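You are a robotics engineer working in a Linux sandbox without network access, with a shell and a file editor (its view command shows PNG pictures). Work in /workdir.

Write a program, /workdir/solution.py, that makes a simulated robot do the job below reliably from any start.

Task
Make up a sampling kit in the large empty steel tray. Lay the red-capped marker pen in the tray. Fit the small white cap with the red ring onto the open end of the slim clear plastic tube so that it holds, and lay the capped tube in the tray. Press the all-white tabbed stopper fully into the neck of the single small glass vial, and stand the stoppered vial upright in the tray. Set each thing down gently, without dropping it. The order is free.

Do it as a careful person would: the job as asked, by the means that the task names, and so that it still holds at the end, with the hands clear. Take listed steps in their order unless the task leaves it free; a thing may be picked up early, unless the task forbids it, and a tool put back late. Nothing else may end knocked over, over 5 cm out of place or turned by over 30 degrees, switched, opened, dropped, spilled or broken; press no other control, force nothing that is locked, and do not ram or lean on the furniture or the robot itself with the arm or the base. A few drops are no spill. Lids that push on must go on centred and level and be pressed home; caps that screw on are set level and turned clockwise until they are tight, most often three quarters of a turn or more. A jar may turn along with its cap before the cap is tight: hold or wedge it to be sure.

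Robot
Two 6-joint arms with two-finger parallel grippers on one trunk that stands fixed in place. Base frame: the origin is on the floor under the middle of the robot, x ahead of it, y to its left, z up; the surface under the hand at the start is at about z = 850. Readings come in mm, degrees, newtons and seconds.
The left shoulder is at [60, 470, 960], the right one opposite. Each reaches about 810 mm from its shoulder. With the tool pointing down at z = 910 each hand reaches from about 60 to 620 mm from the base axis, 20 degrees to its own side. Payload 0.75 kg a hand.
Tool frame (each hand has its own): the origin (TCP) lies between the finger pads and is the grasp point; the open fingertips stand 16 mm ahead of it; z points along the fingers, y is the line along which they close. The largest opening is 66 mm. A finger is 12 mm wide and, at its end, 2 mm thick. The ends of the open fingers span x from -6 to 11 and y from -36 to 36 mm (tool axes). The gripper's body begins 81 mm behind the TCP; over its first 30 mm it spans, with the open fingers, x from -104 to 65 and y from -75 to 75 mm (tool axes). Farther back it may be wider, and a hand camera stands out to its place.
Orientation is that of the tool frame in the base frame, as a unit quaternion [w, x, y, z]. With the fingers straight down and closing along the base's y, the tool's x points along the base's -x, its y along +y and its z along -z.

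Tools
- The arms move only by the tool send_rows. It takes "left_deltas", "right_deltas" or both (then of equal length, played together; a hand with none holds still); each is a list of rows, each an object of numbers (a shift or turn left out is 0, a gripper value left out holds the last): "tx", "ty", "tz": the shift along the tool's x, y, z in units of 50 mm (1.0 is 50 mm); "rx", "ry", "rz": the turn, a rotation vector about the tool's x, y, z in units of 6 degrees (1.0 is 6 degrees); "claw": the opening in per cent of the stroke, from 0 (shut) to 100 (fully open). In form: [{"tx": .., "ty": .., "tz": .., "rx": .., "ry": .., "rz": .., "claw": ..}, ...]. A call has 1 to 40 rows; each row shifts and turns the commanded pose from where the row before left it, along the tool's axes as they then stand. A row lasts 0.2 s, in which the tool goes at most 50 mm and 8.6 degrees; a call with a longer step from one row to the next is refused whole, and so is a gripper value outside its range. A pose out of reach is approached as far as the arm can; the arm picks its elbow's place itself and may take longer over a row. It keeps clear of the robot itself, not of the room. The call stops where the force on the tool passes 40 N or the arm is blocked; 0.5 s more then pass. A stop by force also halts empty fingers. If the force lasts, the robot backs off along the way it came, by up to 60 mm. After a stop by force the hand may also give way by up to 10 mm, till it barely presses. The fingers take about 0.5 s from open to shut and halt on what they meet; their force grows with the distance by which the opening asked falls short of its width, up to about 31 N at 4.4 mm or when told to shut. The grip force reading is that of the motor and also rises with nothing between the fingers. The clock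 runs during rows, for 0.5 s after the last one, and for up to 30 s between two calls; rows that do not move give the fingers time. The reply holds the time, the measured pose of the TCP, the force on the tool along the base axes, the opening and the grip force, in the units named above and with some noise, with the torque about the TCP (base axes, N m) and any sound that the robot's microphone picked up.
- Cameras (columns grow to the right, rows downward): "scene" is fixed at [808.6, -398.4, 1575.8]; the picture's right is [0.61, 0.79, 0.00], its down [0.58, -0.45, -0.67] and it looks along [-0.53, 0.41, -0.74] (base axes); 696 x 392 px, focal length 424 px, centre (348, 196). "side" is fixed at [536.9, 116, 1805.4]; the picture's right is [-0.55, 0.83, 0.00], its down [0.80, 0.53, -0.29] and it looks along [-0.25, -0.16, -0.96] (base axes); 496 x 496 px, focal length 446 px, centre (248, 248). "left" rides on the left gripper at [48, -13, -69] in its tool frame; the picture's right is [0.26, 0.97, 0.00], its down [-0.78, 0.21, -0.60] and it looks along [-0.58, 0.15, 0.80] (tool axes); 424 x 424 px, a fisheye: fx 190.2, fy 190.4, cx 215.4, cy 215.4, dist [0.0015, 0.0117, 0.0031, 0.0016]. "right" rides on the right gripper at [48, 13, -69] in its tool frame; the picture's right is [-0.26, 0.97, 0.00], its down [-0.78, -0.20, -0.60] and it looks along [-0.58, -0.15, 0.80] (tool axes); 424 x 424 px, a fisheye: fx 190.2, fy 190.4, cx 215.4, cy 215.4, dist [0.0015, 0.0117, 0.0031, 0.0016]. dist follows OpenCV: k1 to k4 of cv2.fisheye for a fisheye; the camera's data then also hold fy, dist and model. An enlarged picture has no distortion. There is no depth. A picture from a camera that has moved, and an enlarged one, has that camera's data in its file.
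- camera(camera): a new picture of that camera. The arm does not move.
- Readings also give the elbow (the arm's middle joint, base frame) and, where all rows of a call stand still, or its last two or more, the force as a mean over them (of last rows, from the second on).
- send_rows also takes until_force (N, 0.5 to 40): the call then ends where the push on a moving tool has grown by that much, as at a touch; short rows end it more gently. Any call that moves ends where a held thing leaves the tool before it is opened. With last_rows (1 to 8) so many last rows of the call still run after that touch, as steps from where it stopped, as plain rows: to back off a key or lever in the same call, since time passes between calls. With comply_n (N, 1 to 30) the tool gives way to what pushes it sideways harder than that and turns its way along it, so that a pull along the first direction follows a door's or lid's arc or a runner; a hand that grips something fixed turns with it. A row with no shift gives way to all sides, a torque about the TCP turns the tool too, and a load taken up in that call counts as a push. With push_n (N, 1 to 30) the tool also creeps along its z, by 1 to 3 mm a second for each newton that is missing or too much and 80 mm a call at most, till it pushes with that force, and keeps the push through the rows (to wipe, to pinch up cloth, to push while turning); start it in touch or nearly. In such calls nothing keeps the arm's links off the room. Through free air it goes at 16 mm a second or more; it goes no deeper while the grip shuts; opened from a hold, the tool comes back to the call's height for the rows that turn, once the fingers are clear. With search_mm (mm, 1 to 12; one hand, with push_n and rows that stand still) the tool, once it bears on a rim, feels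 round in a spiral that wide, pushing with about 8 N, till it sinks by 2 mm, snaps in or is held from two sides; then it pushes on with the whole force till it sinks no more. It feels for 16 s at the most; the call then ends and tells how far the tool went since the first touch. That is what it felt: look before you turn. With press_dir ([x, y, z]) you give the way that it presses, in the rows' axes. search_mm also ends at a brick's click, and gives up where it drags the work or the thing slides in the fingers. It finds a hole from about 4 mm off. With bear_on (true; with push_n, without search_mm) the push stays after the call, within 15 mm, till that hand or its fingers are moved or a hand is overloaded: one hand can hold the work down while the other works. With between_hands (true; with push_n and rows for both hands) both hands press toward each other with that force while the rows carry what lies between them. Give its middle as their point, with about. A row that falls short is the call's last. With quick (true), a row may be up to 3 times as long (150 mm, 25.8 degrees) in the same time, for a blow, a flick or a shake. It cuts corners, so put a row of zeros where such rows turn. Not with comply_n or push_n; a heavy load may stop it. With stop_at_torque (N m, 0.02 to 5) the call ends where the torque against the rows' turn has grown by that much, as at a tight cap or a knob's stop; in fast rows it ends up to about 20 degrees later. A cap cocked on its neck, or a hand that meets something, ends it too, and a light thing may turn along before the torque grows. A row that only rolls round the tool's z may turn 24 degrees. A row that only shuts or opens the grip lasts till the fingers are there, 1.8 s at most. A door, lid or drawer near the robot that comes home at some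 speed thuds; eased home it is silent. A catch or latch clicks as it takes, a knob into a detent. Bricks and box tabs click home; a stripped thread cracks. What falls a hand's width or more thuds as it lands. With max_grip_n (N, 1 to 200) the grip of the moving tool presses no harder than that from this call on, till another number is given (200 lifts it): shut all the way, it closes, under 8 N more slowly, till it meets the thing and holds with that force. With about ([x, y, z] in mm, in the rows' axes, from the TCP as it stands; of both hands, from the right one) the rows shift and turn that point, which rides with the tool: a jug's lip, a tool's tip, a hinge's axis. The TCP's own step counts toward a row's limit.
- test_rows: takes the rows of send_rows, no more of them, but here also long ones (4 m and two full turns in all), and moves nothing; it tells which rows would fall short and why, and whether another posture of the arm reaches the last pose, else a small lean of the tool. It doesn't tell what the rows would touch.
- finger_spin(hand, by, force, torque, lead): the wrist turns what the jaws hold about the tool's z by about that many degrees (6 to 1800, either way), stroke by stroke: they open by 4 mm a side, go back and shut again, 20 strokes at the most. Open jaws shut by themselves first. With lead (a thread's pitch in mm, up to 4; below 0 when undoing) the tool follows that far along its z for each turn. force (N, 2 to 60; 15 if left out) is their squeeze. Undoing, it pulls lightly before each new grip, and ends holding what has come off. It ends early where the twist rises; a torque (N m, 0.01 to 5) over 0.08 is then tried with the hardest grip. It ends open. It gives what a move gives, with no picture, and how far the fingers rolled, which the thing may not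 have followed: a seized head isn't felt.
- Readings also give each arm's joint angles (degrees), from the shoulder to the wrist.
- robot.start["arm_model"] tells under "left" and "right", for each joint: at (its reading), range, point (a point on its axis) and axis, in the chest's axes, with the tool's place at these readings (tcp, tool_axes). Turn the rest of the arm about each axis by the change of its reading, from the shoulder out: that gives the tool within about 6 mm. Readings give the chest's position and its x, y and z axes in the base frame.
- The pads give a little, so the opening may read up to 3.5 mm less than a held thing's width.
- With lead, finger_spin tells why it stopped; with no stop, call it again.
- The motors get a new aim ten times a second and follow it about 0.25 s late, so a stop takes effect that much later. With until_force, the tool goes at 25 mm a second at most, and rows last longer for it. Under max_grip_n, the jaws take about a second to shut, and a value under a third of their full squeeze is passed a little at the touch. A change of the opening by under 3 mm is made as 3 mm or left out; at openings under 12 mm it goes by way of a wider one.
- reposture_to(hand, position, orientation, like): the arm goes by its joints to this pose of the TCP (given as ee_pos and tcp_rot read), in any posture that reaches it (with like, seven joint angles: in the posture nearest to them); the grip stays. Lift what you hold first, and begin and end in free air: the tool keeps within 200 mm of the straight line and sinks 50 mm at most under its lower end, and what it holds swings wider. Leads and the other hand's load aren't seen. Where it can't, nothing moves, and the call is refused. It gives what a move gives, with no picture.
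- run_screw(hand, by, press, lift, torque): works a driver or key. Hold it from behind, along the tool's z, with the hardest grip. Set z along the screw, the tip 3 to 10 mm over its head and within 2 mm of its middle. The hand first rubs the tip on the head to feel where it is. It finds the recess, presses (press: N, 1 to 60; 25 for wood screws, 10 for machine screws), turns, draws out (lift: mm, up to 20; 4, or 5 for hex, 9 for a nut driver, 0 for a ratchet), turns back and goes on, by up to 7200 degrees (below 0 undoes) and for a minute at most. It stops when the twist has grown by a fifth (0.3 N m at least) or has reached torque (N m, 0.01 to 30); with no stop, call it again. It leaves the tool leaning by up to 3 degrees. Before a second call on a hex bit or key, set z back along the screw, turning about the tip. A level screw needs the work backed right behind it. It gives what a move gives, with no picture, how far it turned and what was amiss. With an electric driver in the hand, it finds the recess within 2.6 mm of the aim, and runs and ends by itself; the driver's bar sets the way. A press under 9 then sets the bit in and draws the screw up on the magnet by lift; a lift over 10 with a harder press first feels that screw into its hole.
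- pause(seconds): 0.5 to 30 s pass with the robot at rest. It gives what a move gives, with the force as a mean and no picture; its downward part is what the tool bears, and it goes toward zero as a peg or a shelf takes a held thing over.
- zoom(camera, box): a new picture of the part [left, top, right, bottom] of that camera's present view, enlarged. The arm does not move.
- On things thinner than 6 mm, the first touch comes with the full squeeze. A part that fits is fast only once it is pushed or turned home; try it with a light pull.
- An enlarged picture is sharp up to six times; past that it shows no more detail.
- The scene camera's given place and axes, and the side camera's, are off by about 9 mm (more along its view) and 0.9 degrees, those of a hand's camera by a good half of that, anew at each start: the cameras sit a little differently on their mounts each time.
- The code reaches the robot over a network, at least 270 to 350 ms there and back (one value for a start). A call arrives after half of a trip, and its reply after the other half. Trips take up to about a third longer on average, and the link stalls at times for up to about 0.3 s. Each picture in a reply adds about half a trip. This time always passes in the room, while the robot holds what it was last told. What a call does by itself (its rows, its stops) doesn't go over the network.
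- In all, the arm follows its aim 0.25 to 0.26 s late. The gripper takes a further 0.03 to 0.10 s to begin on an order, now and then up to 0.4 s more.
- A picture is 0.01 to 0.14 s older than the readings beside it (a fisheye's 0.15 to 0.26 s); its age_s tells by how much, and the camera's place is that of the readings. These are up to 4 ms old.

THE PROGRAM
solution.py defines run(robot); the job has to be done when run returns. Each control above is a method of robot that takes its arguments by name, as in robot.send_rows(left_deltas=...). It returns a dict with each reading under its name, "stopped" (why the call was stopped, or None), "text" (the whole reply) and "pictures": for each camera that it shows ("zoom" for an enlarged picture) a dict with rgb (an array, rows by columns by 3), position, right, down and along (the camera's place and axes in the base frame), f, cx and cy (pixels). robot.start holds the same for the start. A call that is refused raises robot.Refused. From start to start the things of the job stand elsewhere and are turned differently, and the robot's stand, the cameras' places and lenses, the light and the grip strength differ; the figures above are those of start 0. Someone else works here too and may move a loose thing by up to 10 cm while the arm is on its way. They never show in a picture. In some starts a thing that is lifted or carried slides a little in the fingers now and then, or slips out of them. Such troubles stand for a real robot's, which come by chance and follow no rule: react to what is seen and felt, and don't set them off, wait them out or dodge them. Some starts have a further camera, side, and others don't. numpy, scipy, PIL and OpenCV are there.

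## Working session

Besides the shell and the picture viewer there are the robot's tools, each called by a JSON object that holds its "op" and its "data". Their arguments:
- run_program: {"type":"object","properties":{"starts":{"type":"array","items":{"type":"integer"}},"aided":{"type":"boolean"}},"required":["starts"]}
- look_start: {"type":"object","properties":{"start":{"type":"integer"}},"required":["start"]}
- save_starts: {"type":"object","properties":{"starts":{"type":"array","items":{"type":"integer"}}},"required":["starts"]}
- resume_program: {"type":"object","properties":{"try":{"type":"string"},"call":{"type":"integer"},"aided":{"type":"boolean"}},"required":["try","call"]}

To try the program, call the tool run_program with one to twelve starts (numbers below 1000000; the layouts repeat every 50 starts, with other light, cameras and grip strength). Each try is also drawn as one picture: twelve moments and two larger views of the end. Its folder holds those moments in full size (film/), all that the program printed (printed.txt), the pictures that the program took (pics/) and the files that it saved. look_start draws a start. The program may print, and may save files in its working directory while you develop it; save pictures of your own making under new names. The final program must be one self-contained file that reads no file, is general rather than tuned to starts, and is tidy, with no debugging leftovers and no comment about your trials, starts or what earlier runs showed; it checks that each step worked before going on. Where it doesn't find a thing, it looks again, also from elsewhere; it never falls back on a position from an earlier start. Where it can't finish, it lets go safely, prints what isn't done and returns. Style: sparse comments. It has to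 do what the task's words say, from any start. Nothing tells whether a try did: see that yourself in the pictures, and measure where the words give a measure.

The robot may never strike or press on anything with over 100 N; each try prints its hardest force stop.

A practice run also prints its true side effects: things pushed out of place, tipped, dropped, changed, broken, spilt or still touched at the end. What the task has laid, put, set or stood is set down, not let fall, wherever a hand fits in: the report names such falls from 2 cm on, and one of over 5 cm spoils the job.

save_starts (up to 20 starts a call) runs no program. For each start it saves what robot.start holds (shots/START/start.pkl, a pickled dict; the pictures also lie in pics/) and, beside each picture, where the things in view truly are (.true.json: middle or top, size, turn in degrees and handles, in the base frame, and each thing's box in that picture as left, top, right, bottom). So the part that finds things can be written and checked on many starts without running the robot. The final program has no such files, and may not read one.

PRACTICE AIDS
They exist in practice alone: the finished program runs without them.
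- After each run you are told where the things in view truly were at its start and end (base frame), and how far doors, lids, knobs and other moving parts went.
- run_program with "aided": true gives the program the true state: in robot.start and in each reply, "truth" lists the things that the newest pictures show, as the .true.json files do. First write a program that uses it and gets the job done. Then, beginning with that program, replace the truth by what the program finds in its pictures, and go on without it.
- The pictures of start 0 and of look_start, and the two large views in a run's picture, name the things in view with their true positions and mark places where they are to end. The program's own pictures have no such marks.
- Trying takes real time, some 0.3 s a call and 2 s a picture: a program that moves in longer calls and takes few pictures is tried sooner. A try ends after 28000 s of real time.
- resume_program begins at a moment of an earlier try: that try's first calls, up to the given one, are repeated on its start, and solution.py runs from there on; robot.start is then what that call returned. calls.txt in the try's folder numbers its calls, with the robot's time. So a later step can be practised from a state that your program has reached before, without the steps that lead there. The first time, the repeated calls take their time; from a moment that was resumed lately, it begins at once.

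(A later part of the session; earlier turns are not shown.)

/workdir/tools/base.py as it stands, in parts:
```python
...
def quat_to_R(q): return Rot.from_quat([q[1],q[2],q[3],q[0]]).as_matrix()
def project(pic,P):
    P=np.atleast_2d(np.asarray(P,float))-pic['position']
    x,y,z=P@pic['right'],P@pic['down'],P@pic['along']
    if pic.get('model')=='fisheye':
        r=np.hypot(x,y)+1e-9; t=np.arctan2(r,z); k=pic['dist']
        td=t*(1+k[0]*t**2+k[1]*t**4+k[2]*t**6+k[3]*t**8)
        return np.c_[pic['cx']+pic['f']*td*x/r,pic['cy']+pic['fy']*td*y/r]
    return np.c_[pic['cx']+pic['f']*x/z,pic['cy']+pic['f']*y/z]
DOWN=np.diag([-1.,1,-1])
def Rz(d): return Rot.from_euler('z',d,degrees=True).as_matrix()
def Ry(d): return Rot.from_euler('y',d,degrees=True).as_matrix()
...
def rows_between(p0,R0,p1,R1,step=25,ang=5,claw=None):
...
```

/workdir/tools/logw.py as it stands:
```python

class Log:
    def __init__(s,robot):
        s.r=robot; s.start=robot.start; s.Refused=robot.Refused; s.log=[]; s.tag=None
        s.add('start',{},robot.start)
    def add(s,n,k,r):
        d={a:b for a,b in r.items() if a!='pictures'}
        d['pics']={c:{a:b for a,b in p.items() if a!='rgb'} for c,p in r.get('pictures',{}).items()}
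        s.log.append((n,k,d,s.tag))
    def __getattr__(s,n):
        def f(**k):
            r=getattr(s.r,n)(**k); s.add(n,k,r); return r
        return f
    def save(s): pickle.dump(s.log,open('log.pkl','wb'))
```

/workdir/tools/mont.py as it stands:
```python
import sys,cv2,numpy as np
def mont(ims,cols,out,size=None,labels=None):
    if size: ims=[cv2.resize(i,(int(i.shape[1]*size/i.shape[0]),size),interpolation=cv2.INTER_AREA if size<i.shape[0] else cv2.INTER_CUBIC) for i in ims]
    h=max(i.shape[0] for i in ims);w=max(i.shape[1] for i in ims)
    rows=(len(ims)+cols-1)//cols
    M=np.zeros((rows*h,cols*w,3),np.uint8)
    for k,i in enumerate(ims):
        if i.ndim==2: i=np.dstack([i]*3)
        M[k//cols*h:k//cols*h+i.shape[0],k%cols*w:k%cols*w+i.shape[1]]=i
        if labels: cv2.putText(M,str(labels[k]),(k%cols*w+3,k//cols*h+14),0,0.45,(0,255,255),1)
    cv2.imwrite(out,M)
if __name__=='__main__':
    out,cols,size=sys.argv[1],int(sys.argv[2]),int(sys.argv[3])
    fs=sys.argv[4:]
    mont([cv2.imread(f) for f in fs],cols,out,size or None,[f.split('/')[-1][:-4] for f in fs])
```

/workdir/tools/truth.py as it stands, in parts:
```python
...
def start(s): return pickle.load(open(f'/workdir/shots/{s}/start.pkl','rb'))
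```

```bash
cd /workdir; cat > tools/kin.py <<'E'
import numpy as np
from scipy.spatial.transform import Rotation as Rot
J6=[0,1,3,4,5,6]
class Kin:
    def __init__(s,start,h):
        m=start['arm_model'][h]; c=np.array(start['chest position'])
        s.at=np.array(m['at'])[J6]; s.pt=np.array(m['point'])[J6]+c; a=np.array(m['axis'])[J6]; s.ax=a/np.linalg.norm(a,axis=1)[:,None]
        s.p=np.array(m['tcp'])+c; u,_,v=np.linalg.svd(np.array(m['tool_axes']).T); s.R=u@v
    def fk(s,q):
        R=np.eye(3);t=np.zeros(3);A=[];P=[]
        for j in range(6):
            A.append(R@s.ax[j]);P.append(R@s.pt[j]+t)
            r=Rot.from_rotvec(s.ax[j]*np.radians(q[j]-s.at[j])).as_matrix()
            t=t+R@(s.pt[j]-r@s.pt[j]);R=R@r
        p=R@s.p+t
        J=np.vstack([np.array([np.cross(a,p-o) for a,o in zip(A,P)]).T,np.array(A).T])
        return p,R@s.R,J
    def ik(s,p,R,q):
        q=np.array(q,float)
        for i in range(30):
            a,B,J=s.fk(q)
            e=np.r_[p-a,Rot.from_matrix(R@B.T).as_rotvec()]
            d=np.degrees(np.linalg.solve(J,e)); q+=d/max(1,abs(d).max()/15)
            if abs(d).max()<1e-4: break
        return q
E
cat > tools/an1.py <<'E'
import sys; sys.path.insert(0,'tools')
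from base import *; from kin import *
np.set_printoptions(precision=2,suppress=True,linewidth=200)
L=pickle.load(open(sys.argv[1],'rb'))
K=Kin(L[0][2],'right')
for i,(n,k,r,tag) in enumerate(L):
    if n!='send_rows' or tag[0]!='right': continue
    qr=np.array(r['right_joint angles'])[J6]
    p=np.array(r['right_ee_pos']); R=quat_to_R(r['right_tcp_rot'])
    q=K.ik(p,R,qr); qc=K.ik(tag[1],tag[2],qr)
    J=K.fk(q)[2]; F=np.r_[np.array(r.get('right_mean force',r['right_force']))/1000,r['right_moment']]
    if (i<126 and i%2==0) or i>=126 and i<150: print(i,tag[1].round(0),p-tag[1],'dq',q-qc,'tau',J.T@F, abs(q-qr).max().round(2))
for i in (1,2,3,5,10,20,40,60,100): print(L[i][2]['t'],L[i][2]['left_ee_pos'],L[i][2]['left_force'])
E
python3 tools/an1.py runs/004_start1/log.pkl
```

```text
2 [ 350. -150.  980.] [-0.9 -1.6  7.9] dq [-0.08 -1.1   0.07  0.05  0.3  -0.2 ] tau [ 0.15 -1.71 -1.12  0.22  0.28  0.06] 0.06
6 [ 352. -150.  980.] [-2.1 -1.8  4.6] dq [ 0.06 -1.01  0.58 -0.02 -0.06 -0.06] tau [0.19 0.04 2.83 0.21 2.08 0.07] 0.05
8 [ 356. -150.  980.] [-1.5 -1.2  2.1] dq [ 0.05 -0.76  0.72 -0.02 -0.44 -0.07] tau [0.16 1.41 5.44 0.14 3.1  0.04] 0.2
10 [ 360. -150.  980.] [-2.9 -0.3  2.2] dq [ 0.26 -0.83  0.8  -0.02 -0.46  0.15] tau [0.32 1.42 5.44 0.25 3.11 0.06] 0.2
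12 [ 364. -150.  980.] [-2.9 -0.2  2.2] dq [ 0.26 -0.71  0.63 -0.01 -0.24  0.15] tau [0.17 1.39 5.53 0.17 3.22 0.07] 0.07
14 [ 368. -150.  980.] [-1.8 -1.5  2.3] dq [ 0.04 -0.75  0.68 -0.01 -0.25 -0.08] tau [0.21 1.32 5.39 0.16 3.28 0.05] 0.11
16 [ 368. -150.  980.] [ 0.6 -0.6  2. ] dq [-0.07 -0.34  0.13 -0.09 -0.19 -0.17] tau [-0.26 -0.96 -0.34 -0.12  0.28 -0.  ] 0.13
18 [ 364. -150.  980.] [ 2.1 -0.7 -1. ] dq [-0.26  0.33 -0.3   0.    0.13 -0.38] tau [-0.25 -1.63 -3.51 -0.12 -1.61 -0.03] 0.1
20 [ 360. -150.  980.] [ 2.2  0.3 -3.6] dq [-0.19  0.79 -0.47  0.01  0.17 -0.3 ] tau [-0.44 -1.17 -4.13 -0.2  -2.42 -0.05] 0.08
22 [ 356. -150.  980.] [ 2.1  0.7 -7. ] dq [-0.12  1.23 -0.46 -0.05  0.12 -0.22] tau [-0.42 -0.88 -4.55 -0.15 -2.8  -0.  ] 0.1
24 [ 352. -150.  980.] [ 2.6  0.6 -9.9] dq [-0.19  1.71 -0.6  -0.03  0.27 -0.3 ] tau [-0.34 -0.38 -5.56 -0.13 -3.8  -0.01] 0.08
26 [ 348. -150.  980.] [  3.3   0.1 -11.6] dq [-0.31  1.91 -0.54 -0.01  0.18 -0.42] tau [-0.31 -0.21 -5.55 -0.1  -3.76 -0.03] 0.05
28 [ 344. -150.  980.] [  2.3   0.5 -11.6] dq [-0.15  1.78 -0.34 -0.08  0.02 -0.25] tau [-0.43 -0.25 -5.68 -0.14 -3.81  0.01] 0.11
30 [ 340. -150.  980.] [  2.2   0.2 -10.7] dq [-0.17  1.69 -0.37 -0.07  0.14 -0.27] tau [-0.36 -0.15 -5.45 -0.15 -3.69 -0.  ] 0.08
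32 [ 336. -150.  980.] [  2.3   1.5 -10.5] dq [-0.08  1.88 -0.67 -0.06  0.25 -0.18] tau [-0.39 -0.28 -5.52 -0.14 -3.74 -0.03] 0.08
34 [ 332. -150.  980.] [  1.9   1.  -11.2] dq [-0.09  1.79 -0.38 -0.05  0.06 -0.19] tau [-0.39 -0.15 -5.49 -0.07 -3.68  0.05] 0.07
36 [ 332. -150.  980.] [ -0.3   0.4 -10.9] dq [ 0.09  1.42  0.09 -0.04 -0.05 -0.02] tau [ 0.37  1.55 -1.09  0.24 -1.68  0.03] 0.06
38 [ 336. -150.  980.] [-1.4  0.5 -7.6] dq [ 0.24  0.74  0.42 -0.1  -0.34  0.14] tau [0.36 2.53 3.48 0.21 1.   0.02] 0.15
40 [ 340. -150.  980.] [-2.3 -0.7 -5.7] dq [ 0.23  0.27  0.73 -0.12 -0.34  0.14] tau [0.18 2.16 3.55 0.16 1.37 0.05] 0.11
42 [ 344. -150.  980.] [-0.9  0.3  0.3] dq [ 0.16 -0.24  0.29 -0.1  -0.29  0.07] tau [0.45 1.59 4.95 0.27 2.56 0.03] 0.11
44 [ 348. -150.  980.] [-1.6  0.7  1.6] dq [ 0.27 -0.43  0.31 -0.11 -0.29  0.17] tau [0.39 1.43 5.59 0.24 3.16 0.03] 0.09
46 [ 350. -148.  980.] [-1.4 -1.1  2.5] dq [ 0.09 -0.69  0.53 -0.1  -0.24 -0.01] tau [0.04 1.19 5.32 0.07 3.09 0.02] 0.11
48 [ 350. -144.  980.] [-1.1 -1.6  1.9] dq [ 0.02 -0.71  0.67 -0.11 -0.36 -0.08] tau [-0.42  1.19  5.06 -0.21  3.09 -0.04] 0.07
50 [ 350. -140.  980.] [-0.5 -2.5  2. ] dq [-0.12 -0.76  0.74 -0.11 -0.38 -0.22] tau [-0.32  1.33  5.48 -0.13  3.21 -0.05] 0.06
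52 [ 350. -136.  980.] [-0.7 -1.9  1.5] dq [-0.05 -0.58  0.57 -0.1  -0.23 -0.15] tau [-0.4   1.66  5.64 -0.19  3.17 -0.03] 0.05
54 [ 350. -132.  980.] [-0.4 -2.3  2.3] dq [-0.1  -0.74  0.66 -0.11 -0.32 -0.2 ] tau [-0.41  1.5   5.66 -0.12  3.31  0.  ] 0.12
56 [ 350. -132.  980.] [0.  0.1 2.3] dq [ 0.06 -0.33  0.05 -0.11 -0.12 -0.04] tau [ 0.07 -0.69  0.16  0.05  0.49 -0.01] 0.06
58 [ 350. -136.  980.] [-0.7  2.5  0.1] dq [ 0.35  0.29 -0.45 -0.16  0.17  0.26] tau [ 0.29 -1.64 -3.41  0.16 -1.58  0.01] 0.09
60 [ 350. -140.  980.] [-0.7  2.4 -4.6] dq [ 0.29  0.81 -0.31 -0.04  0.07  0.19] tau [ 0.47 -1.17 -4.42  0.22 -2.5   0.02] 0.15
62 [ 350. -144.  980.] [-0.6  2.1 -8.8] dq [ 0.28  1.42 -0.4  -0.08  0.28  0.18] tau [ 0.54 -0.56 -5.05  0.25 -3.39 -0.  ] 0.07
64 [ 350. -148.  980.] [  0.4   1.9 -11.4] dq [ 0.17  1.73 -0.33 -0.08  0.07  0.07] tau [ 0.44 -0.19 -5.65  0.21 -3.87  0.01] 0.09
66 [ 350. -152.  980.] [  1.    2.8 -11.7] dq [ 0.19  1.94 -0.58 -0.09  0.1   0.1 ] tau [ 0.32 -0.25 -5.64  0.12 -3.85  0.03] 0.06
68 [ 350. -156.  980.] [  1.7   2.8 -11.5] dq [ 0.13  2.03 -0.72 -0.1   0.16  0.04] tau [ 0.32 -0.34 -5.73  0.16 -3.83  0.05] 0.06
70 [ 350. -160.  980.] [  1.3   3.1 -10. ] dq [ 0.21  1.95 -0.89 -0.11  0.4   0.12] tau [ 0.24 -0.24 -5.56  0.13 -3.83  0.05] 0.05
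72 [ 350. -164.  980.] [  1.1   3.9 -11. ] dq [ 0.31  2.08 -0.85 -0.12  0.24  0.22] tau [ 0.26 -0.26 -5.57  0.13 -3.7   0.06] 0.09
74 [ 350. -168.  980.] [  0.6   2.5 -10.4] dq [ 0.24  1.8  -0.54 -0.13  0.21  0.15] tau [ 0.43 -0.18 -5.55  0.14 -3.68 -0.03] 0.03
76 [ 350. -168.  980.] [  1.    0.4 -11.2] dq [ 0.    1.6  -0.09 -0.14 -0.04 -0.08] tau [ 0.2   0.61 -2.97  0.03 -2.38 -0.01] 0.14
78 [ 350. -164.  980.] [ 0.5 -0.9 -8.1] dq [-0.07  0.9   0.29 -0.14 -0.21 -0.15] tau [-0.19  2.57  3.04 -0.16  0.74 -0.03] 0.05
80 [ 350. -160.  980.] [ 0.  -2.2 -5.9] dq [-0.14  0.35  0.64 -0.15 -0.34 -0.22] tau [-0.46  2.25  3.76 -0.21  1.39  0.  ] 0.09
82 [ 350. -156.  980.] [-0.9 -2.4 -2.4] dq [-0.1  -0.2   0.76 -0.07 -0.31 -0.2 ] tau [-0.19  1.97  4.55 -0.15  2.08 -0.04] 0.1
84 [ 350. -152.  980.] [-0.4 -1.7  1.7] dq [-0.07 -0.62  0.57 -0.1  -0.35 -0.16] tau [-0.25  1.31  5.4  -0.13  3.06 -0.06] 0.05
86 [ 350. -150.  982.] [ 0.3 -1.2  1.8] dq [-0.09 -0.46  0.32 -0.1  -0.26 -0.19] tau [-0.28  1.52  5.53 -0.11  3.08  0.  ] 0.07
88 [ 350. -150.  986.] [-0.4 -0.9  0.3] dq [ 0.04 -0.29  0.37 -0.17 -0.23 -0.05] tau [-0.21  1.08  3.68 -0.12  1.96 -0.03] 0.09
90 [ 350. -150.  990.] [-0.3 -0.8 -0.4] dq [ 0.03 -0.14  0.28 -0.16 -0.13 -0.06] tau [-0.07  1.78  5.02 -0.06  2.59 -0.01] 0.08
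92 [ 350. -150.  994.] [-0.2 -0.8 -1.4] dq [ 0.02  0.01  0.25 -0.16 -0.1  -0.07] tau [0.09 1.8  4.81 0.03 2.42 0.01] 0.06
94 [ 350. -150.  998.] [ 0.2 -0.6 -1.4] dq [-0.04  0.14  0.06 -0.07  0.04 -0.15] tau [-0.08  1.97  4.71 -0.01  2.26  0.03] 0.06
96 [ 350. -150.  998.] [ 0.3 -0.3 -0.1] dq [ 0.02  0.11 -0.15 -0.16  0.2  -0.08] tau [-0.06  0.65  1.94 -0.05  1.26  0.02] 0.09
98 [ 350. -150.  994.] [1.  0.5 1.8] dq [ 0.02  0.05 -0.42 -0.17  0.22 -0.07] tau [-0.02 -1.74 -3.17 -0.   -1.25  0.01] 0.07
100 [ 350. -150.  990.] [1.4 0.9 3. ] dq [-0.01 -0.04 -0.51 -0.1   0.16 -0.11] tau [ 0.03 -2.05 -2.79  0.02 -0.75 -0.  ] 0.07
102 [ 350. -150.  986.] [0.9 0.6 3.6] dq [ 0.01 -0.18 -0.44 -0.1   0.21 -0.09] tau [-0.13 -1.85 -2.29 -0.04 -0.51 -0.  ] 0.08
104 [ 350. -150.  982.] [0.8 0.6 3.6] dq [-0.01 -0.26 -0.32 -0.02  0.09 -0.24] tau [-0.01 -2.15 -2.65 -0.05 -0.62 -0.04] 0.11
106 [ 350. -150.  978.] [1.2 1.4 5.7] dq [ 0.06 -0.33 -0.62 -0.12  0.23 -0.15] tau [ 0.03 -2.3  -2.01 -0.03 -0.1  -0.04] 0.06
108 [ 350. -150.  974.] [0.9 1.1 5.3] dq [ 0.06 -0.41 -0.43 -0.12  0.11 -0.14] tau [-0.11 -2.44 -2.24 -0.04 -0.18 -0.03] 0.06
110 [ 350. -150.  970.] [1.3 1.9 6.4] dq [ 0.06 -0.35 -0.73 -0.04  0.27 -0.16] tau [ 0.13 -2.43 -2.    0.08 -0.    0.  ] 0.09
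112 [ 350. -150.  966.] [0.5 0.7 5.3] dq [ 0.06 -0.43 -0.4  -0.11  0.27 -0.14] tau [ 0.03 -2.26 -2.47  0.02 -0.41 -0.  ] 0.08
114 [ 350. -150.  962.] [0.3 0.4 5.5] dq [ 0.06 -0.52 -0.32 -0.11  0.27 -0.15] tau [-0.01 -1.65 -0.51 -0.01  0.71 -0.04] 0.08
116 [ 350. -150.  962.] [0.8 0.9 3.7] dq [ 0.02 -0.36 -0.19 -0.03 -0.1  -0.21] tau [ 0.21 -0.59  1.55  0.09  1.29 -0.01] 0.12
118 [ 350. -150.  966.] [-0.3 -0.4 -0.2] dq [ 0.07 -0.19  0.31 -0.17 -0.28 -0.12] tau [-0.09  1.13  3.95 -0.06  2.11  0.  ] 0.08
120 [ 350. -150.  970.] [-0.1 -0.5 -1. ] dq [ 0.04 -0.04  0.25 -0.17 -0.21 -0.15] tau [-0.23  1.77  4.88 -0.1   2.46 -0.03] 0.12
122 [ 350. -150.  974.] [-0.8 -1.  -3.6] dq [ 0.05  0.23  0.37 -0.14 -0.1  -0.15] tau [0.12 2.07 4.23 0.08 1.83 0.03] 0.12
124 [ 350. -150.  978.] [-0.4 -0.4 -4. ] dq [ 0.07  0.37  0.24 -0.14 -0.11 -0.13] tau [-0.31  2.21  4.3  -0.08  1.8   0.01] 0.12
126 [ 422. -206.  964.] [-3.58 -0.43  0.51] dq [ 0.16 -0.37  0.46  0.16  0.29 -0.15] tau [ 0.3   1.15  5.31 -0.01  3.7  -0.06] 0.1
127 [ 470.   19. 1015.] [-18.98 -91.46 -16.2 ] dq [-4.06 -2.61  2.67  0.03 -0.36 20.94] tau [ 0.03 -1.07  0.2   0.08  1.26  0.01] 2.67
128 [ 397.   27. 1033.] [ -5.28 -58.58 -29.73] dq [-2.8   0.34  0.63 -0.15 -0.24 24.44] tau [-0.43 -0.79 -1.84 -0.09 -2.29 -0.04] 0.63
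129 [ 481. -288. 1026.] [-168.    -59.05  -22.57] dq [  2.1  -33.26  46.15   0.56 -12.48  31.24] tau [ 0.31 -0.05 -4.48  0.17 -3.05  0.03] 0.11
130 [ 483. -110.  987.] [-85.46 -84.61 -15.07] dq [ -1.34 -32.4   57.92   0.3  -25.9   27.93] tau [-0.15  1.43  5.27 -0.05  2.96  0.06] 0.08
131 [ 258. -257. 1020.] [-126.25   49.    -22.66] dq [27.91 -2.53  6.83 -0.42 -3.97 57.08] tau [-0.25 -0.01 -4.25 -0.12 -3.09  0.01] 0.07
132 [ 416. -166. 1050.] [-107.35  -45.49  -18.85] dq [  5.59 -23.05  35.56   0.06 -13.34  34.35] tau [0.18 0.92 4.92 0.18 2.56 0.02] 0.09
133 [ 435.  -72. 1022.] [-62.1  -66.96 -16.56] dq [ -0.04 -36.09  67.39  -0.14 -31.53  28.86] tau [-0.28  1.72  5.73 -0.05  3.43 -0.04] 0.07
134 [ 286.  -47. 1007.] [-27.58   1.68 -16.08] dq [ 3.16 -2.46  6.97 -0.2  -4.78 32.23] tau [0.1  1.71 5.69 0.18 3.54 0.  ] 0.16
135 [ 381.   11. 1044.] [-15.48 -48.42 -15.86] dq [ -1.46 -15.67  30.14  -0.11 -14.89  26.94] tau [ 0.29  3.31  6.41  0.18  5.54 -0.02] 0.14
136 [ 404. -187. 1013.] [-109.41  -31.55  -25.49] dq [  7.54 -17.81  28.88  -0.02  -9.97  36.14] tau [ 0.34  0.03 -4.56  0.13 -2.78 -0.03] 0.08
137 [356.  12. 980.] [ -9.94 -37.7  -18.64] dq [ -1.15 -19.08  39.25  -0.18 -20.56  28.15] tau [-0.12  2.29  5.67  0.09  4.07  0.05] 0.05
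138 [ 273.   -9. 1031.] [ -7.98   7.57 -39.24] dq [ 1.32  1.98  4.16 -0.39 -4.   30.14] tau [-0.29  3.84  1.76 -0.18 -0.71 -0.03] 0.21
139 [ 487. -280.  990.] [-167.35  -65.6   -22.05] dq [  1.36 -32.22  46.4    0.44 -13.61  30.24] tau [ 0.13 -0.01 -4.41  0.19 -2.52  0.08] 0.08
140 [372. -21. 981.] [-25.99 -43.71 -19.86] dq [ -0.33 -14.72  29.54  -0.22 -15.2   28.23] tau [-0.22  1.69  5.28  0.02  3.4  -0.02] 0.1
141 [ 359. -231.  968.] [-126.73   -6.38  -22.87] dq [ 14.97 -14.73  22.34  -0.21  -6.83  43.99] tau [ 0.32 -0.01 -4.45  0.36 -2.57  0.06] 0.09
142 [331. -65. 978.] [-43.45 -15.5  -17.56] dq [ 3.57 -7.29 14.93 -0.16 -8.12 32.86] tau [-0.34  1.37  5.22  0.01  3.05  0.04] 0.15
143 [ 349. -263. 1017.] [-140.58    0.08  -23.72] dq [ 18.98 -17.81  23.1   -0.22  -5.06  47.85] tau [ 0.29 -0.15 -4.05  0.13 -2.92  0.02] 0.08
144 [ 369.   34. 1005.] [ -1.6  -45.71 -18.79] dq [ -2.29 -14.81  30.34  -0.1  -15.59  26.13] tau [-0.17  1.88  3.77  0.05  3.75 -0.03] 0.34
145 [ 417.   48. 1045.] [-38.96 -60.28 -48.2 ] dq [-0.14  1.35 -0.37 -0.16 -1.15 26.51] tau [0.81 0.84 2.   0.32 2.79 0.01] 0.37
146 [ 455. -126. 1008.] [-135.39  -56.6   -57.64] dq [  6.95 -27.29  54.14  -0.16 -25.73  38.24] tau [ 0.34  0.04 -4.84  0.14 -3.09  0.03] 0.16
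147 [ 362.  -43. 1024.] [-76.26 -24.47 -47.4 ] dq [  6.06 -16.3   36.21  -0.16 -20.23  37.51] tau [-0.26  1.32  5.    0.02  3.51  0.05] 0.13
148 [ 281.  -45. 1043.] [-65.53  18.54 -46.07] dq [  8.28  -2.64  13.    -0.26 -10.56  39.68] tau [-0.15  1.79  5.77 -0.12  3.58  0.  ] 0.1
149 [ 254.    2. 1048.] [-35.07  26.13 -45.31] dq [ 4.78  1.26  6.61 -0.33 -7.95 35.75] tau [-0.33  2.44  5.74 -0.16  4.41 -0.04] 0.13
2.7 [283.6, 298.3, 1098.3] [10.4, -9.2, 4.0]
5.5 [283.0, 299.6, 1097.7] [8.9, -7.8, 3.6]
7.4 [282.8, 299.9, 1097.6] [7.4, -6.7, 3.0]
11.2 [282.6, 300.1, 1097.7] [6.5, -5.6, 2.0]
18.5 [282.1, 300.7, 1097.8] [4.9, -4.0, 0.8]
33.5 [281.4, 301.1, 1098.6] [3.7, -2.8, -0.4]
63.4 [280.9, 301.7, 1099.7] [1.9, -1.8, 0.6]
93.1 [280.7, 301.9, 1100.3] [-0.2, -0.1, 0.3]
152.6 [280.5, 302.0, 1100.7] [0.1, -0.1, 0.3]
```

```bash
cd /workdir; cat > tools/an2.py <<'E'
import sys; sys.path.insert(0,'tools')
from base import *; from kin import *
np.set_printoptions(precision=2,suppress=True,linewidth=200)
L=pickle.load(open(sys.argv[1],'rb'))
K=Kin(L[0][2],'right')
Q=[];C=[];F=[];Js=[];QR=[]
for i,(n,k,r,tag) in enumerate(L[:127]):
    if n!='send_rows' or tag[0]!='right': continue
    qr=np.array(r['right_joint angles'])[J6]
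    p=np.array(r['right_ee_pos']); R=quat_to_R(r['right_tcp_rot'])
    q=K.ik(p,R,qr); qc=K.ik(tag[1],tag[2],qr)
    Q.append(q);C.append(qc);QR.append(qr);F.append(np.r_[r.get('right_mean force',r['right_force']),r['right_moment']]);Js.append(K.fk(q)[2])
Q,C,F,QR=map(np.array,(Q,C,F,QR))
W,H=1500,200
im=np.full((H*5,W,3),255,np.uint8)
for k,j in enumerate([0,1,2,4,5]):
    lo=min(Q[:,j].min(),C[:,j].min());hi=max(Q[:,j].max(),C[:,j].max())
    for A,col in((C,(255,0,0)),(Q,(0,0,255)),(QR,(0,160,0))):
        pts=np.c_[np.arange(len(A))*12+10,k*H+H-5-(A[:,j]-lo)/(hi-lo)*(H-10)].astype(np.int32)
        cv2.polylines(im,[pts],False,col,1,cv2.LINE_AA)
        for p in pts: cv2.circle(im,tuple(map(int,p)),2,col,-1)
    cv2.putText(im,f'j{j} {lo:.1f}..{hi:.1f}',(W-200,k*H+20),0,.5,(0,0,0))
cv2.imwrite('v/a.png',im)
print(np.diff(Q[:,0])[:45]); print(np.diff(QR[:,0])[:45]); print(np.diff(C[:,0])[:45])
print(np.diff(QR[:,1])[:45]);print(np.diff(QR[:,2])[:45]);print(np.diff(QR[:,4])[:45])
print(L[127][2]['text'][-900:]); print(L[127][2]['stopped'])
E
python3 tools/an2.py runs/004_start1/log.pkl
```

```text
[-0.06 -0.19 -0.21 -0.02 -0.15 -0.18 -0.19 -0.28 -0.32 -0.12  0.02  0.14  0.05  0.31  0.14  0.33  0.12  0.09  0.22  0.18  0.09  0.41  0.15  0.33  0.05  0.36  0.15  0.27  0.13  0.17  0.   -0.18 -0.08
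 -0.24 -0.17 -0.2  -0.27 -0.17 -0.12 -0.2  -0.01  0.02  0.26  0.09  0.12]
[-0.1 -0.1 -0.2 -0.1 -0.1 -0.2 -0.2 -0.2 -0.4 -0.1  0.   0.1  0.1  0.3  0.2  0.3  0.1  0.1  0.2  0.2  0.1  0.4  0.1  0.4  0.1  0.3  0.2  0.2  0.2  0.1  0.  -0.1 -0.2 -0.2 -0.2 -0.2 -0.2 -0.2 -0.1
 -0.2  0.   0.   0.2  0.1  0.2]
[-0.2  -0.19 -0.19 -0.19 -0.19 -0.19 -0.19 -0.19 -0.19 -0.19  0.19  0.19  0.19  0.19  0.19  0.19  0.19  0.19  0.19  0.2   0.2   0.2   0.2   0.2   0.2   0.2   0.2   0.21  0.21  0.21 -0.21 -0.21 -0.21
 -0.2  -0.2  -0.2  -0.2  -0.2  -0.2  -0.2   0.18  0.18  0.18  0.17  0.17]
[ 0.4  0.3  0.5  0.4  0.1  0.3  0.3  0.4  0.1  0.4  0.   0.1  0.  -0.1  0.   0.   0.  -0.1  0.  -0.1 -0.3 -0.3 -0.2 -0.2 -0.4 -0.3 -0.1 -0.3 -0.2 -0.4 -0.1  0.   0.   0.   0.   0.   0.   0.   0.3
  0.1  0.2  0.4  0.1  0.4  0.1]
[ 0.1  0.  -0.8 -0.5 -0.2 -0.3 -0.5 -0.5 -0.3 -0.5 -0.1  0.2  0.3  0.5  0.1  0.5  0.3  0.4  0.3  0.4  0.4  0.5  0.3  0.2  0.6  0.3  0.1  0.5  0.5  0.5  0.  -0.2 -0.3 -0.1 -0.2 -0.7 -0.5 -0.4 -0.3
 -0.4 -0.2 -0.6 -0.1 -0.6 -0.2]
[-0.3  0.   0.1  0.2  0.   0.1  0.2  0.2  0.2  0.   0.   0.  -0.1 -0.1 -0.1 -0.1 -0.1 -0.1 -0.1 -0.2 -0.1 -0.2 -0.1  0.  -0.2 -0.1  0.  -0.2 -0.2 -0.1  0.   0.1  0.   0.   0.1  0.3  0.   0.2  0.
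  0.3  0.   0.2  0.   0.1  0.1]
t: 195.6
left_ee_pos: [280.2, 302.1, 1100.8]
left_tcp_rot: [0.0, -0.003, 1.0, -0.006]
left_force: [-0.6, 0.0, 0.6]
left_moment: [0.0, -0.01, 0.03]
left_width: 66.0
left_grip_force: 0.0
left_joint angles: [37.0, -15.4, 0.0, 98.6, 0.5, 96.5, 37.3]
left_elbow: [41.9, 483.1, 1264.8]
right_ee_pos: [450.6, -72.0, 998.4]
right_tcp_rot: [0.002, -0.033, 0.999, 0.002]
right_force: [-5.6, -5.6, 0.8]
right_moment: [0.28, -0.17, -0.01]
right_width: 66.0
right_grip_force: 0.0
right_joint angles: [45.5, 54.5, 0.0, 13.5, 0.0, 111.8, 41.7]
right_elbow: [255.1, -271.2, 1086.0]
right hand out of reach, approached as far as the arm can: row 10 (row 10: the arm is stretched; short by 16.0 mm and 4.0 degrees)
right joints allow a turn about the tool's z of: [130.0, -210.0]
chest position: [-0.0, 0.2, 959.9]
chest axes: [[1.0, 0.0, 0.0], [0.0, 1.0, 0.0], [0.0, 0.0, 1.0]]
None
```

View /workdir/v/a.png

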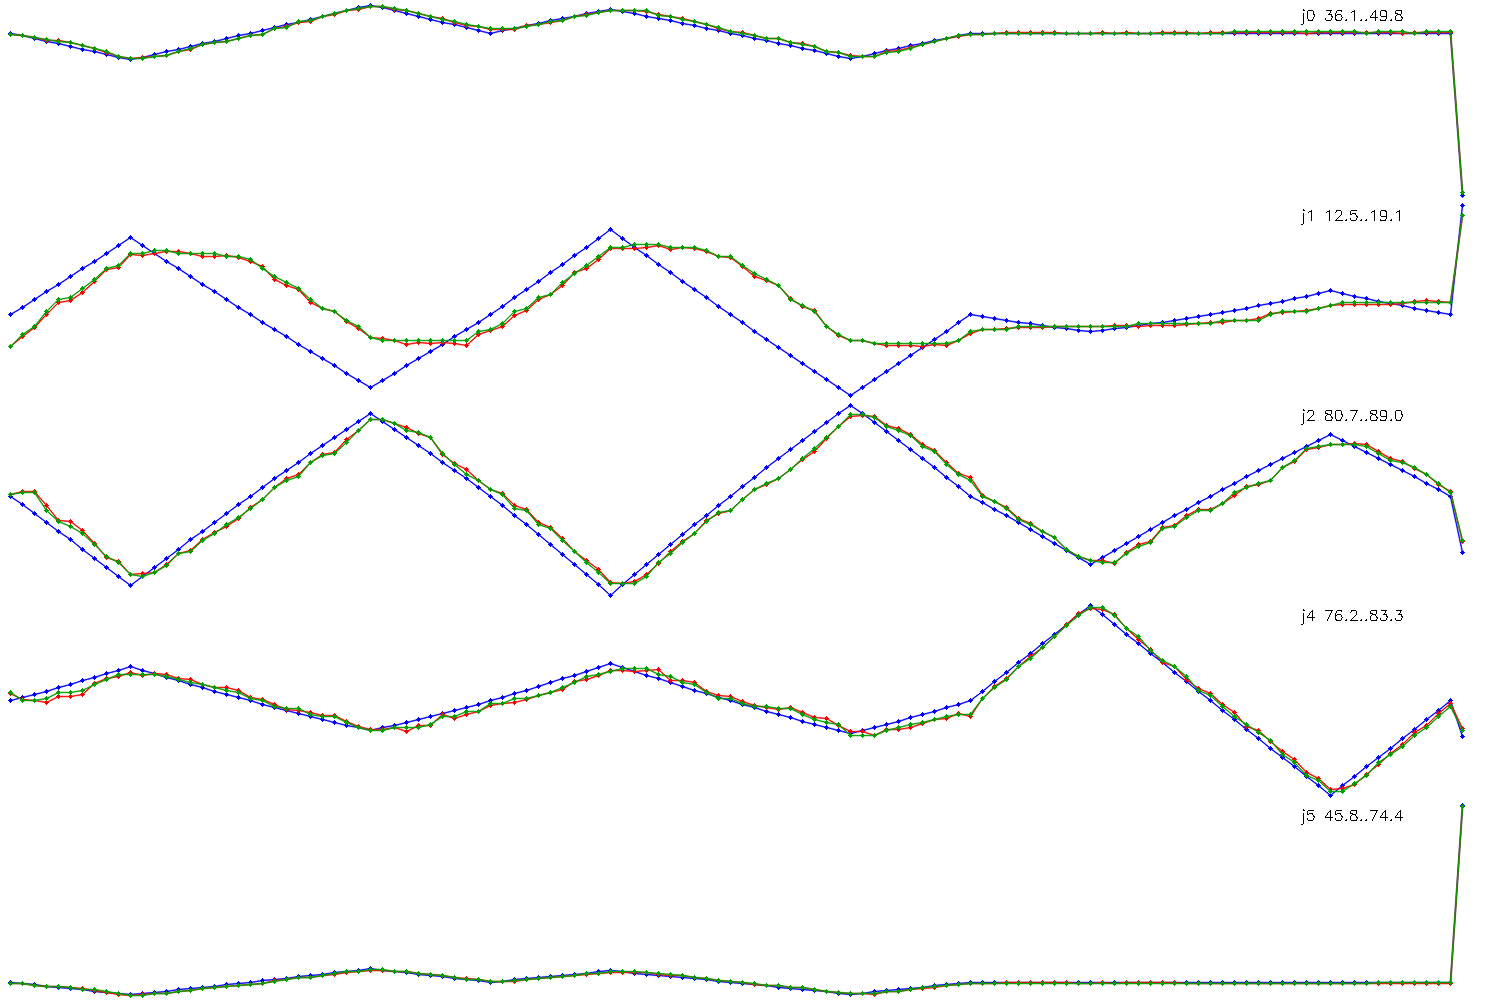

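```bash
cd /workdir; cat tools/base.py tools/kin.py tools/logw.py > solution.py; cat >> solution.py <<'E'

def run(robot):
    robot=Log(robot)
    s=robot.start
    T={t['name']:t for t in s['truth'] if 'centre' in t}
    cmd={h:(np.array(s[h+'_ee_pos']),quat_to_R(s[h+'_tcp_rot'])) for h in('left','right')}
    K={h:Kin(s,h) for h in cmd}
    def go(h,p,R,still=0,**k):
        p=np.array(p,float)
        rows=rows_between(*cmd[h],p,R,**k)+[{}]*still
        robot.tag=(h,p,R)
        r=robot.send_rows(**{h+'_deltas':rows}); cmd[h]=(p,R)
        if 'reach' in r['text'] or r['stopped']: print(r['text'][-500:])
        return r
    try:
        go('left',[250,330,1050],DOWN)
        h='right'
        rng=np.random.default_rng(0)
        n=0
        while n<28:
            p=np.array([rng.uniform(230,520),rng.uniform(-300,50),rng.uniform(950,1020)])
            az=np.degrees(np.arctan2(p[1]+470,p[0]-60))
            R=Rz(az+rng.uniform(-40,40))@Ry(-rng.choice([0,0,15,30]))@Rz(rng.uniform(-50,30))@DOWN
            w=p-200*R[:,2]
            if np.linalg.norm(w-[60,-470,960])>570: continue
            n+=1
            go(h,p,R,still=1,step=25)
            robot.camera(camera=h)
            for i in range(3):
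                go(h,p+rng.uniform(-1,1,3)*[20,20,12],R,still=1,step=8) if np.linalg.norm(w-[60,-470,960])<545 else None
        for nme in ['red-ringed cap','white tabbed stopper','empty glass vial','plastic reservoir tube']:
          if 'tube' in nme:
            go(h,[300,-300,1050],DOWN); h='left'
          for off,yaw in (([-70,0,55],0),([-20,0,45],0)) if 'tube' not in nme else (([-70,0,55],0),([0,70,55],-90),([-30,0,35],0)):
            r=robot.camera(camera='scene'); T.update({t['name']:t for t in r['truth'] if 'centre' in t})
            c=np.array(T[nme]['centre'])
            go(h,c+off+[0,0,50],Rz(yaw)@DOWN); go(h,c+off,Rz(yaw)@DOWN)
            r=robot.camera(camera=h)
            u,v=project(r['pictures'][h],c)[0]; w=80 if 'tube' in nme else 40
            r=robot.zoom(camera=h,box=[int(u-w),int(v-w),int(u+w),int(v+w)])
            go(h,c+off+[0,0,50],Rz(yaw)@DOWN)
    finally: robot.save()
E
```

```text
(no output)
```

{"op": "run_program", "data": {"starts": [0,11], "aided": true}}

```text
start 0: the program ran to its end; ended at 281 s after 184 calls; force stops 0; side effects: none; picture: runs/005_start0/film.png
truly, at the start (base frame, mm): marker pen middle [444.0, 230.0, 859.0], turned 2.0 degrees; steel instrument tray top [542.0, -21.0, 851.0], turned -36.0 degrees; plastic reservoir tube middle [348.0, 72.0, 859.0], turned -91.0 degrees; white tabbed stopper middle [356.0, -288.0, 860.0], turned 42.0 degrees; vial neck top [453.0, -295.0, 882.0], turned -68.0 degrees; empty glass vial middle [453.0, -295.0, 872.0], turned -68.0 degrees; red-ringed cap middle [300.0, -50.0, 864.0], turned -90.0 degrees; steel instrument tray middle [542.0, -21.0, 861.0], turned -36.0 degrees
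truly, at the end (base frame, mm): marker pen middle [444.0, 230.0, 859.0], turned 2.0 degrees; steel instrument tray top [542.0, -21.0, 851.0], turned -36.0 degrees; plastic reservoir tube middle [348.0, 72.0, 859.0], turned -91.0 degrees; white tabbed stopper middle [356.0, -288.0, 860.0], turned 42.0 degrees; vial neck top [453.0, -295.0, 882.0], turned -68.0 degrees; empty glass vial middle [453.0, -295.0, 872.0], turned -68.0 degrees; red-ringed cap middle [300.0, -50.0, 864.0], turned -90.0 degrees; steel instrument tray middle [542.0, -21.0, 861.0], turned -36.0 degrees; lab balance tare button middle [741.0, 170.0, 911.0], slid to -0.0 (shut 0.0, open 2.0)
truly, parts that move: lab balance tare button slides from 0 (shut) to 2 (open) mm: -0 at the start, -0 to -0 on the way, -0 at the end; lab balance side door slides from 0 (shut) to 108 (open) mm: 0 at the start, 0 to 0 on the way, 0 at the end; front carton flap turns from 0 (shut) to 180 (open) degrees: 104 at the start, 104 to 104 on the way, 104 at the end; top drawer slides from 0 (shut) to 455 (open) mm: 0 at the start, 0 to 0 on the way, 0 at the end; second drawer slides from 0 (shut) to 455 (open) mm: 0 at the start, 0 to 0 on the way, 0 at the end

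start 11: the program ran to its end; ended at 285 s after 184 calls; force stops 0; side effects: none; picture: runs/005_start11/film.png
truly, at the start (base frame, mm): marker pen middle [407.0, 242.0, 859.0], turned -128.0 degrees; steel instrument tray top [540.0, -41.0, 851.0], turned -127.0 degrees; plastic reservoir tube middle [348.0, 72.0, 859.0], turned -91.0 degrees; white tabbed stopper middle [306.0, -132.0, 860.0], turned 94.0 degrees; vial neck top [433.0, -215.0, 882.0], turned -21.0 degrees; empty glass vial middle [433.0, -215.0, 872.0], turned -21.0 degrees; red-ringed cap middle [300.0, -50.0, 864.0], turned -90.0 degrees; steel instrument tray middle [540.0, -41.0, 861.0], turned -127.0 degrees
truly, at the end (base frame, mm): marker pen middle [407.0, 242.0, 859.0], turned -128.0 degrees; steel instrument tray top [540.0, -41.0, 851.0], turned -127.0 degrees; plastic reservoir tube middle [348.0, 72.0, 859.0], turned -91.0 degrees; white tabbed stopper middle [306.0, -132.0, 860.0], turned 94.0 degrees; vial neck top [433.0, -215.0, 882.0], turned -21.0 degrees; empty glass vial middle [433.0, -215.0, 872.0], turned -21.0 degrees; red-ringed cap middle [300.0, -50.0, 864.0], turned -90.0 degrees; steel instrument tray middle [540.0, -41.0, 861.0], turned -127.0 degrees; lab balance tare button middle [741.0, 170.0, 911.0], slid to -0.0 (shut 0.0, open 2.0)
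truly, parts that move: lab balance tare button slides from 0 (shut) to 2 (open) mm: -0 at the start, -0 to -0 on the way, -0 at the end; second drawer slides from 0 (shut) to 455 (open) mm: 0 at the start, 0 to 0 on the way, 0 at the end; lab balance side door slides from 0 (shut) to 108 (open) mm: 0 at the start, 0 to 0 on the way, 0 at the end; front carton flap turns from 0 (shut) to 180 (open) degrees: 104 at the start, 104 to 104 on the way, 104 at the end; top drawer slides from 0 (shut) to 455 (open) mm: 0 at the start, 0 to 0 on the way, 0 at the end
```

```bash
cd /workdir; ls runs; ls runs/*start0/pics | grep zoom.png
```

```text
003_start1
004_start1
005_start0
005_start11
165_zoom.png
171_zoom.png
177_zoom.png
183_zoom.png
189_zoom.png
195_zoom.png
202_zoom.png
208_zoom.png
214_zoom.png
```

```bash
cd /workdir; python3 tools/mont.py v/a.png 5 0 runs/005_start0/pics/*zoom.png
cat > tools/an3.py <<'E'
import sys; sys.path.insert(0,'tools')
from base import *; from kin import *
np.set_printoptions(precision=2,suppress=True,linewidth=200)
im=np.full((900,1500,3),255,np.uint8)
for f,cols in (('runs/005_start0/log.pkl',((0,0,255),(255,0,0))),('runs/005_start11/log.pkl',((0,160,255),(255,160,0)))):
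  L=pickle.load(open(f,'rb'))
  K=Kin(L[0][2],'right')
  Q=[];C=[];X=[]
  for i,(n,k,r,tag) in enumerate(L):
    if n!='send_rows' or tag[0]!='right': continue
    qr=np.array(r['right_joint angles'])[J6]
    p=np.array(r['right_ee_pos']); R=quat_to_R(r['right_tcp_rot'])
    q=K.ik(p,R,qr); qc=K.ik(tag[1],tag[2],qr)
    Q.append(q);C.append(qc);w=p-200*R[:,2];X.append(np.hypot(*(w-[60,-470,0])[:2]))
  Q,C,X=map(np.array,(Q,C,X))
  D=np.diff(Q,axis=0);E=(C-Q)[1:];X=X[1:]
  for j in range(6):
    ox,oy=j%3*500,j//3*450+225
    cv2.line(im,(ox,oy),(ox+490,oy),(0,0,0)); cv2.putText(im,f'j{j}',(ox+5,oy-200),0,.6,(0,0,0))
    for y in(-2,-1,1,2): cv2.line(im,(ox,oy-y*70),(ox+490,oy-y*70),(200,200,200))
    for d,e,x in zip(D[:,j],E[:,j],X):
        if abs(d)>0.4: cv2.circle(im,(ox+int((x-150)),oy-int(e*70)),3,cols[int(d>0)],-1)
    print(j,[ (np.median(E[(D[:,j]*sg>.4)&(abs(D[:,j])<5),j]).round(2),np.std(E[(D[:,j]*sg>.4)&(abs(D[:,j])<5),j]).round(2)) for sg in(-1,1)])
cv2.imwrite('v/b.png',im)
E
python3 tools/an3.py
```

```text
0 [(np.float64(-0.23), np.float64(0.12)), (np.float64(0.07), np.float64(0.11))]
1 [(np.float64(-1.68), np.float64(0.68)), (np.float64(0.39), np.float64(0.34))]
2 [(np.float64(-0.29), np.float64(0.25)), (np.float64(0.64), np.float64(0.3))]
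3 [(np.float64(0.13), np.float64(0.33)), (np.float64(0.15), np.float64(0.3))]
4 [(np.float64(-0.42), np.float64(0.26)), (np.float64(-0.03), np.float64(0.27))]
5 [(np.float64(-0.29), np.float64(0.18)), (np.float64(0.07), np.float64(0.21))]
0 [(np.float64(-0.22), np.float64(0.15)), (np.float64(0.03), np.float64(0.15))]
1 [(np.float64(-1.46), np.float64(0.59)), (np.float64(0.53), np.float64(0.18))]
2 [(np.float64(-0.29), np.float64(0.3)), (np.float64(0.54), np.float64(0.32))]
3 [(np.float64(0.22), np.float64(0.29)), (np.float64(0.36), np.float64(0.3))]
4 [(np.float64(-0.33), np.float64(0.28)), (np.float64(0.15), np.float64(0.36))]
5 [(np.float64(-0.23), np.float64(0.33)), (np.float64(0.02), np.float64(0.26))]
```

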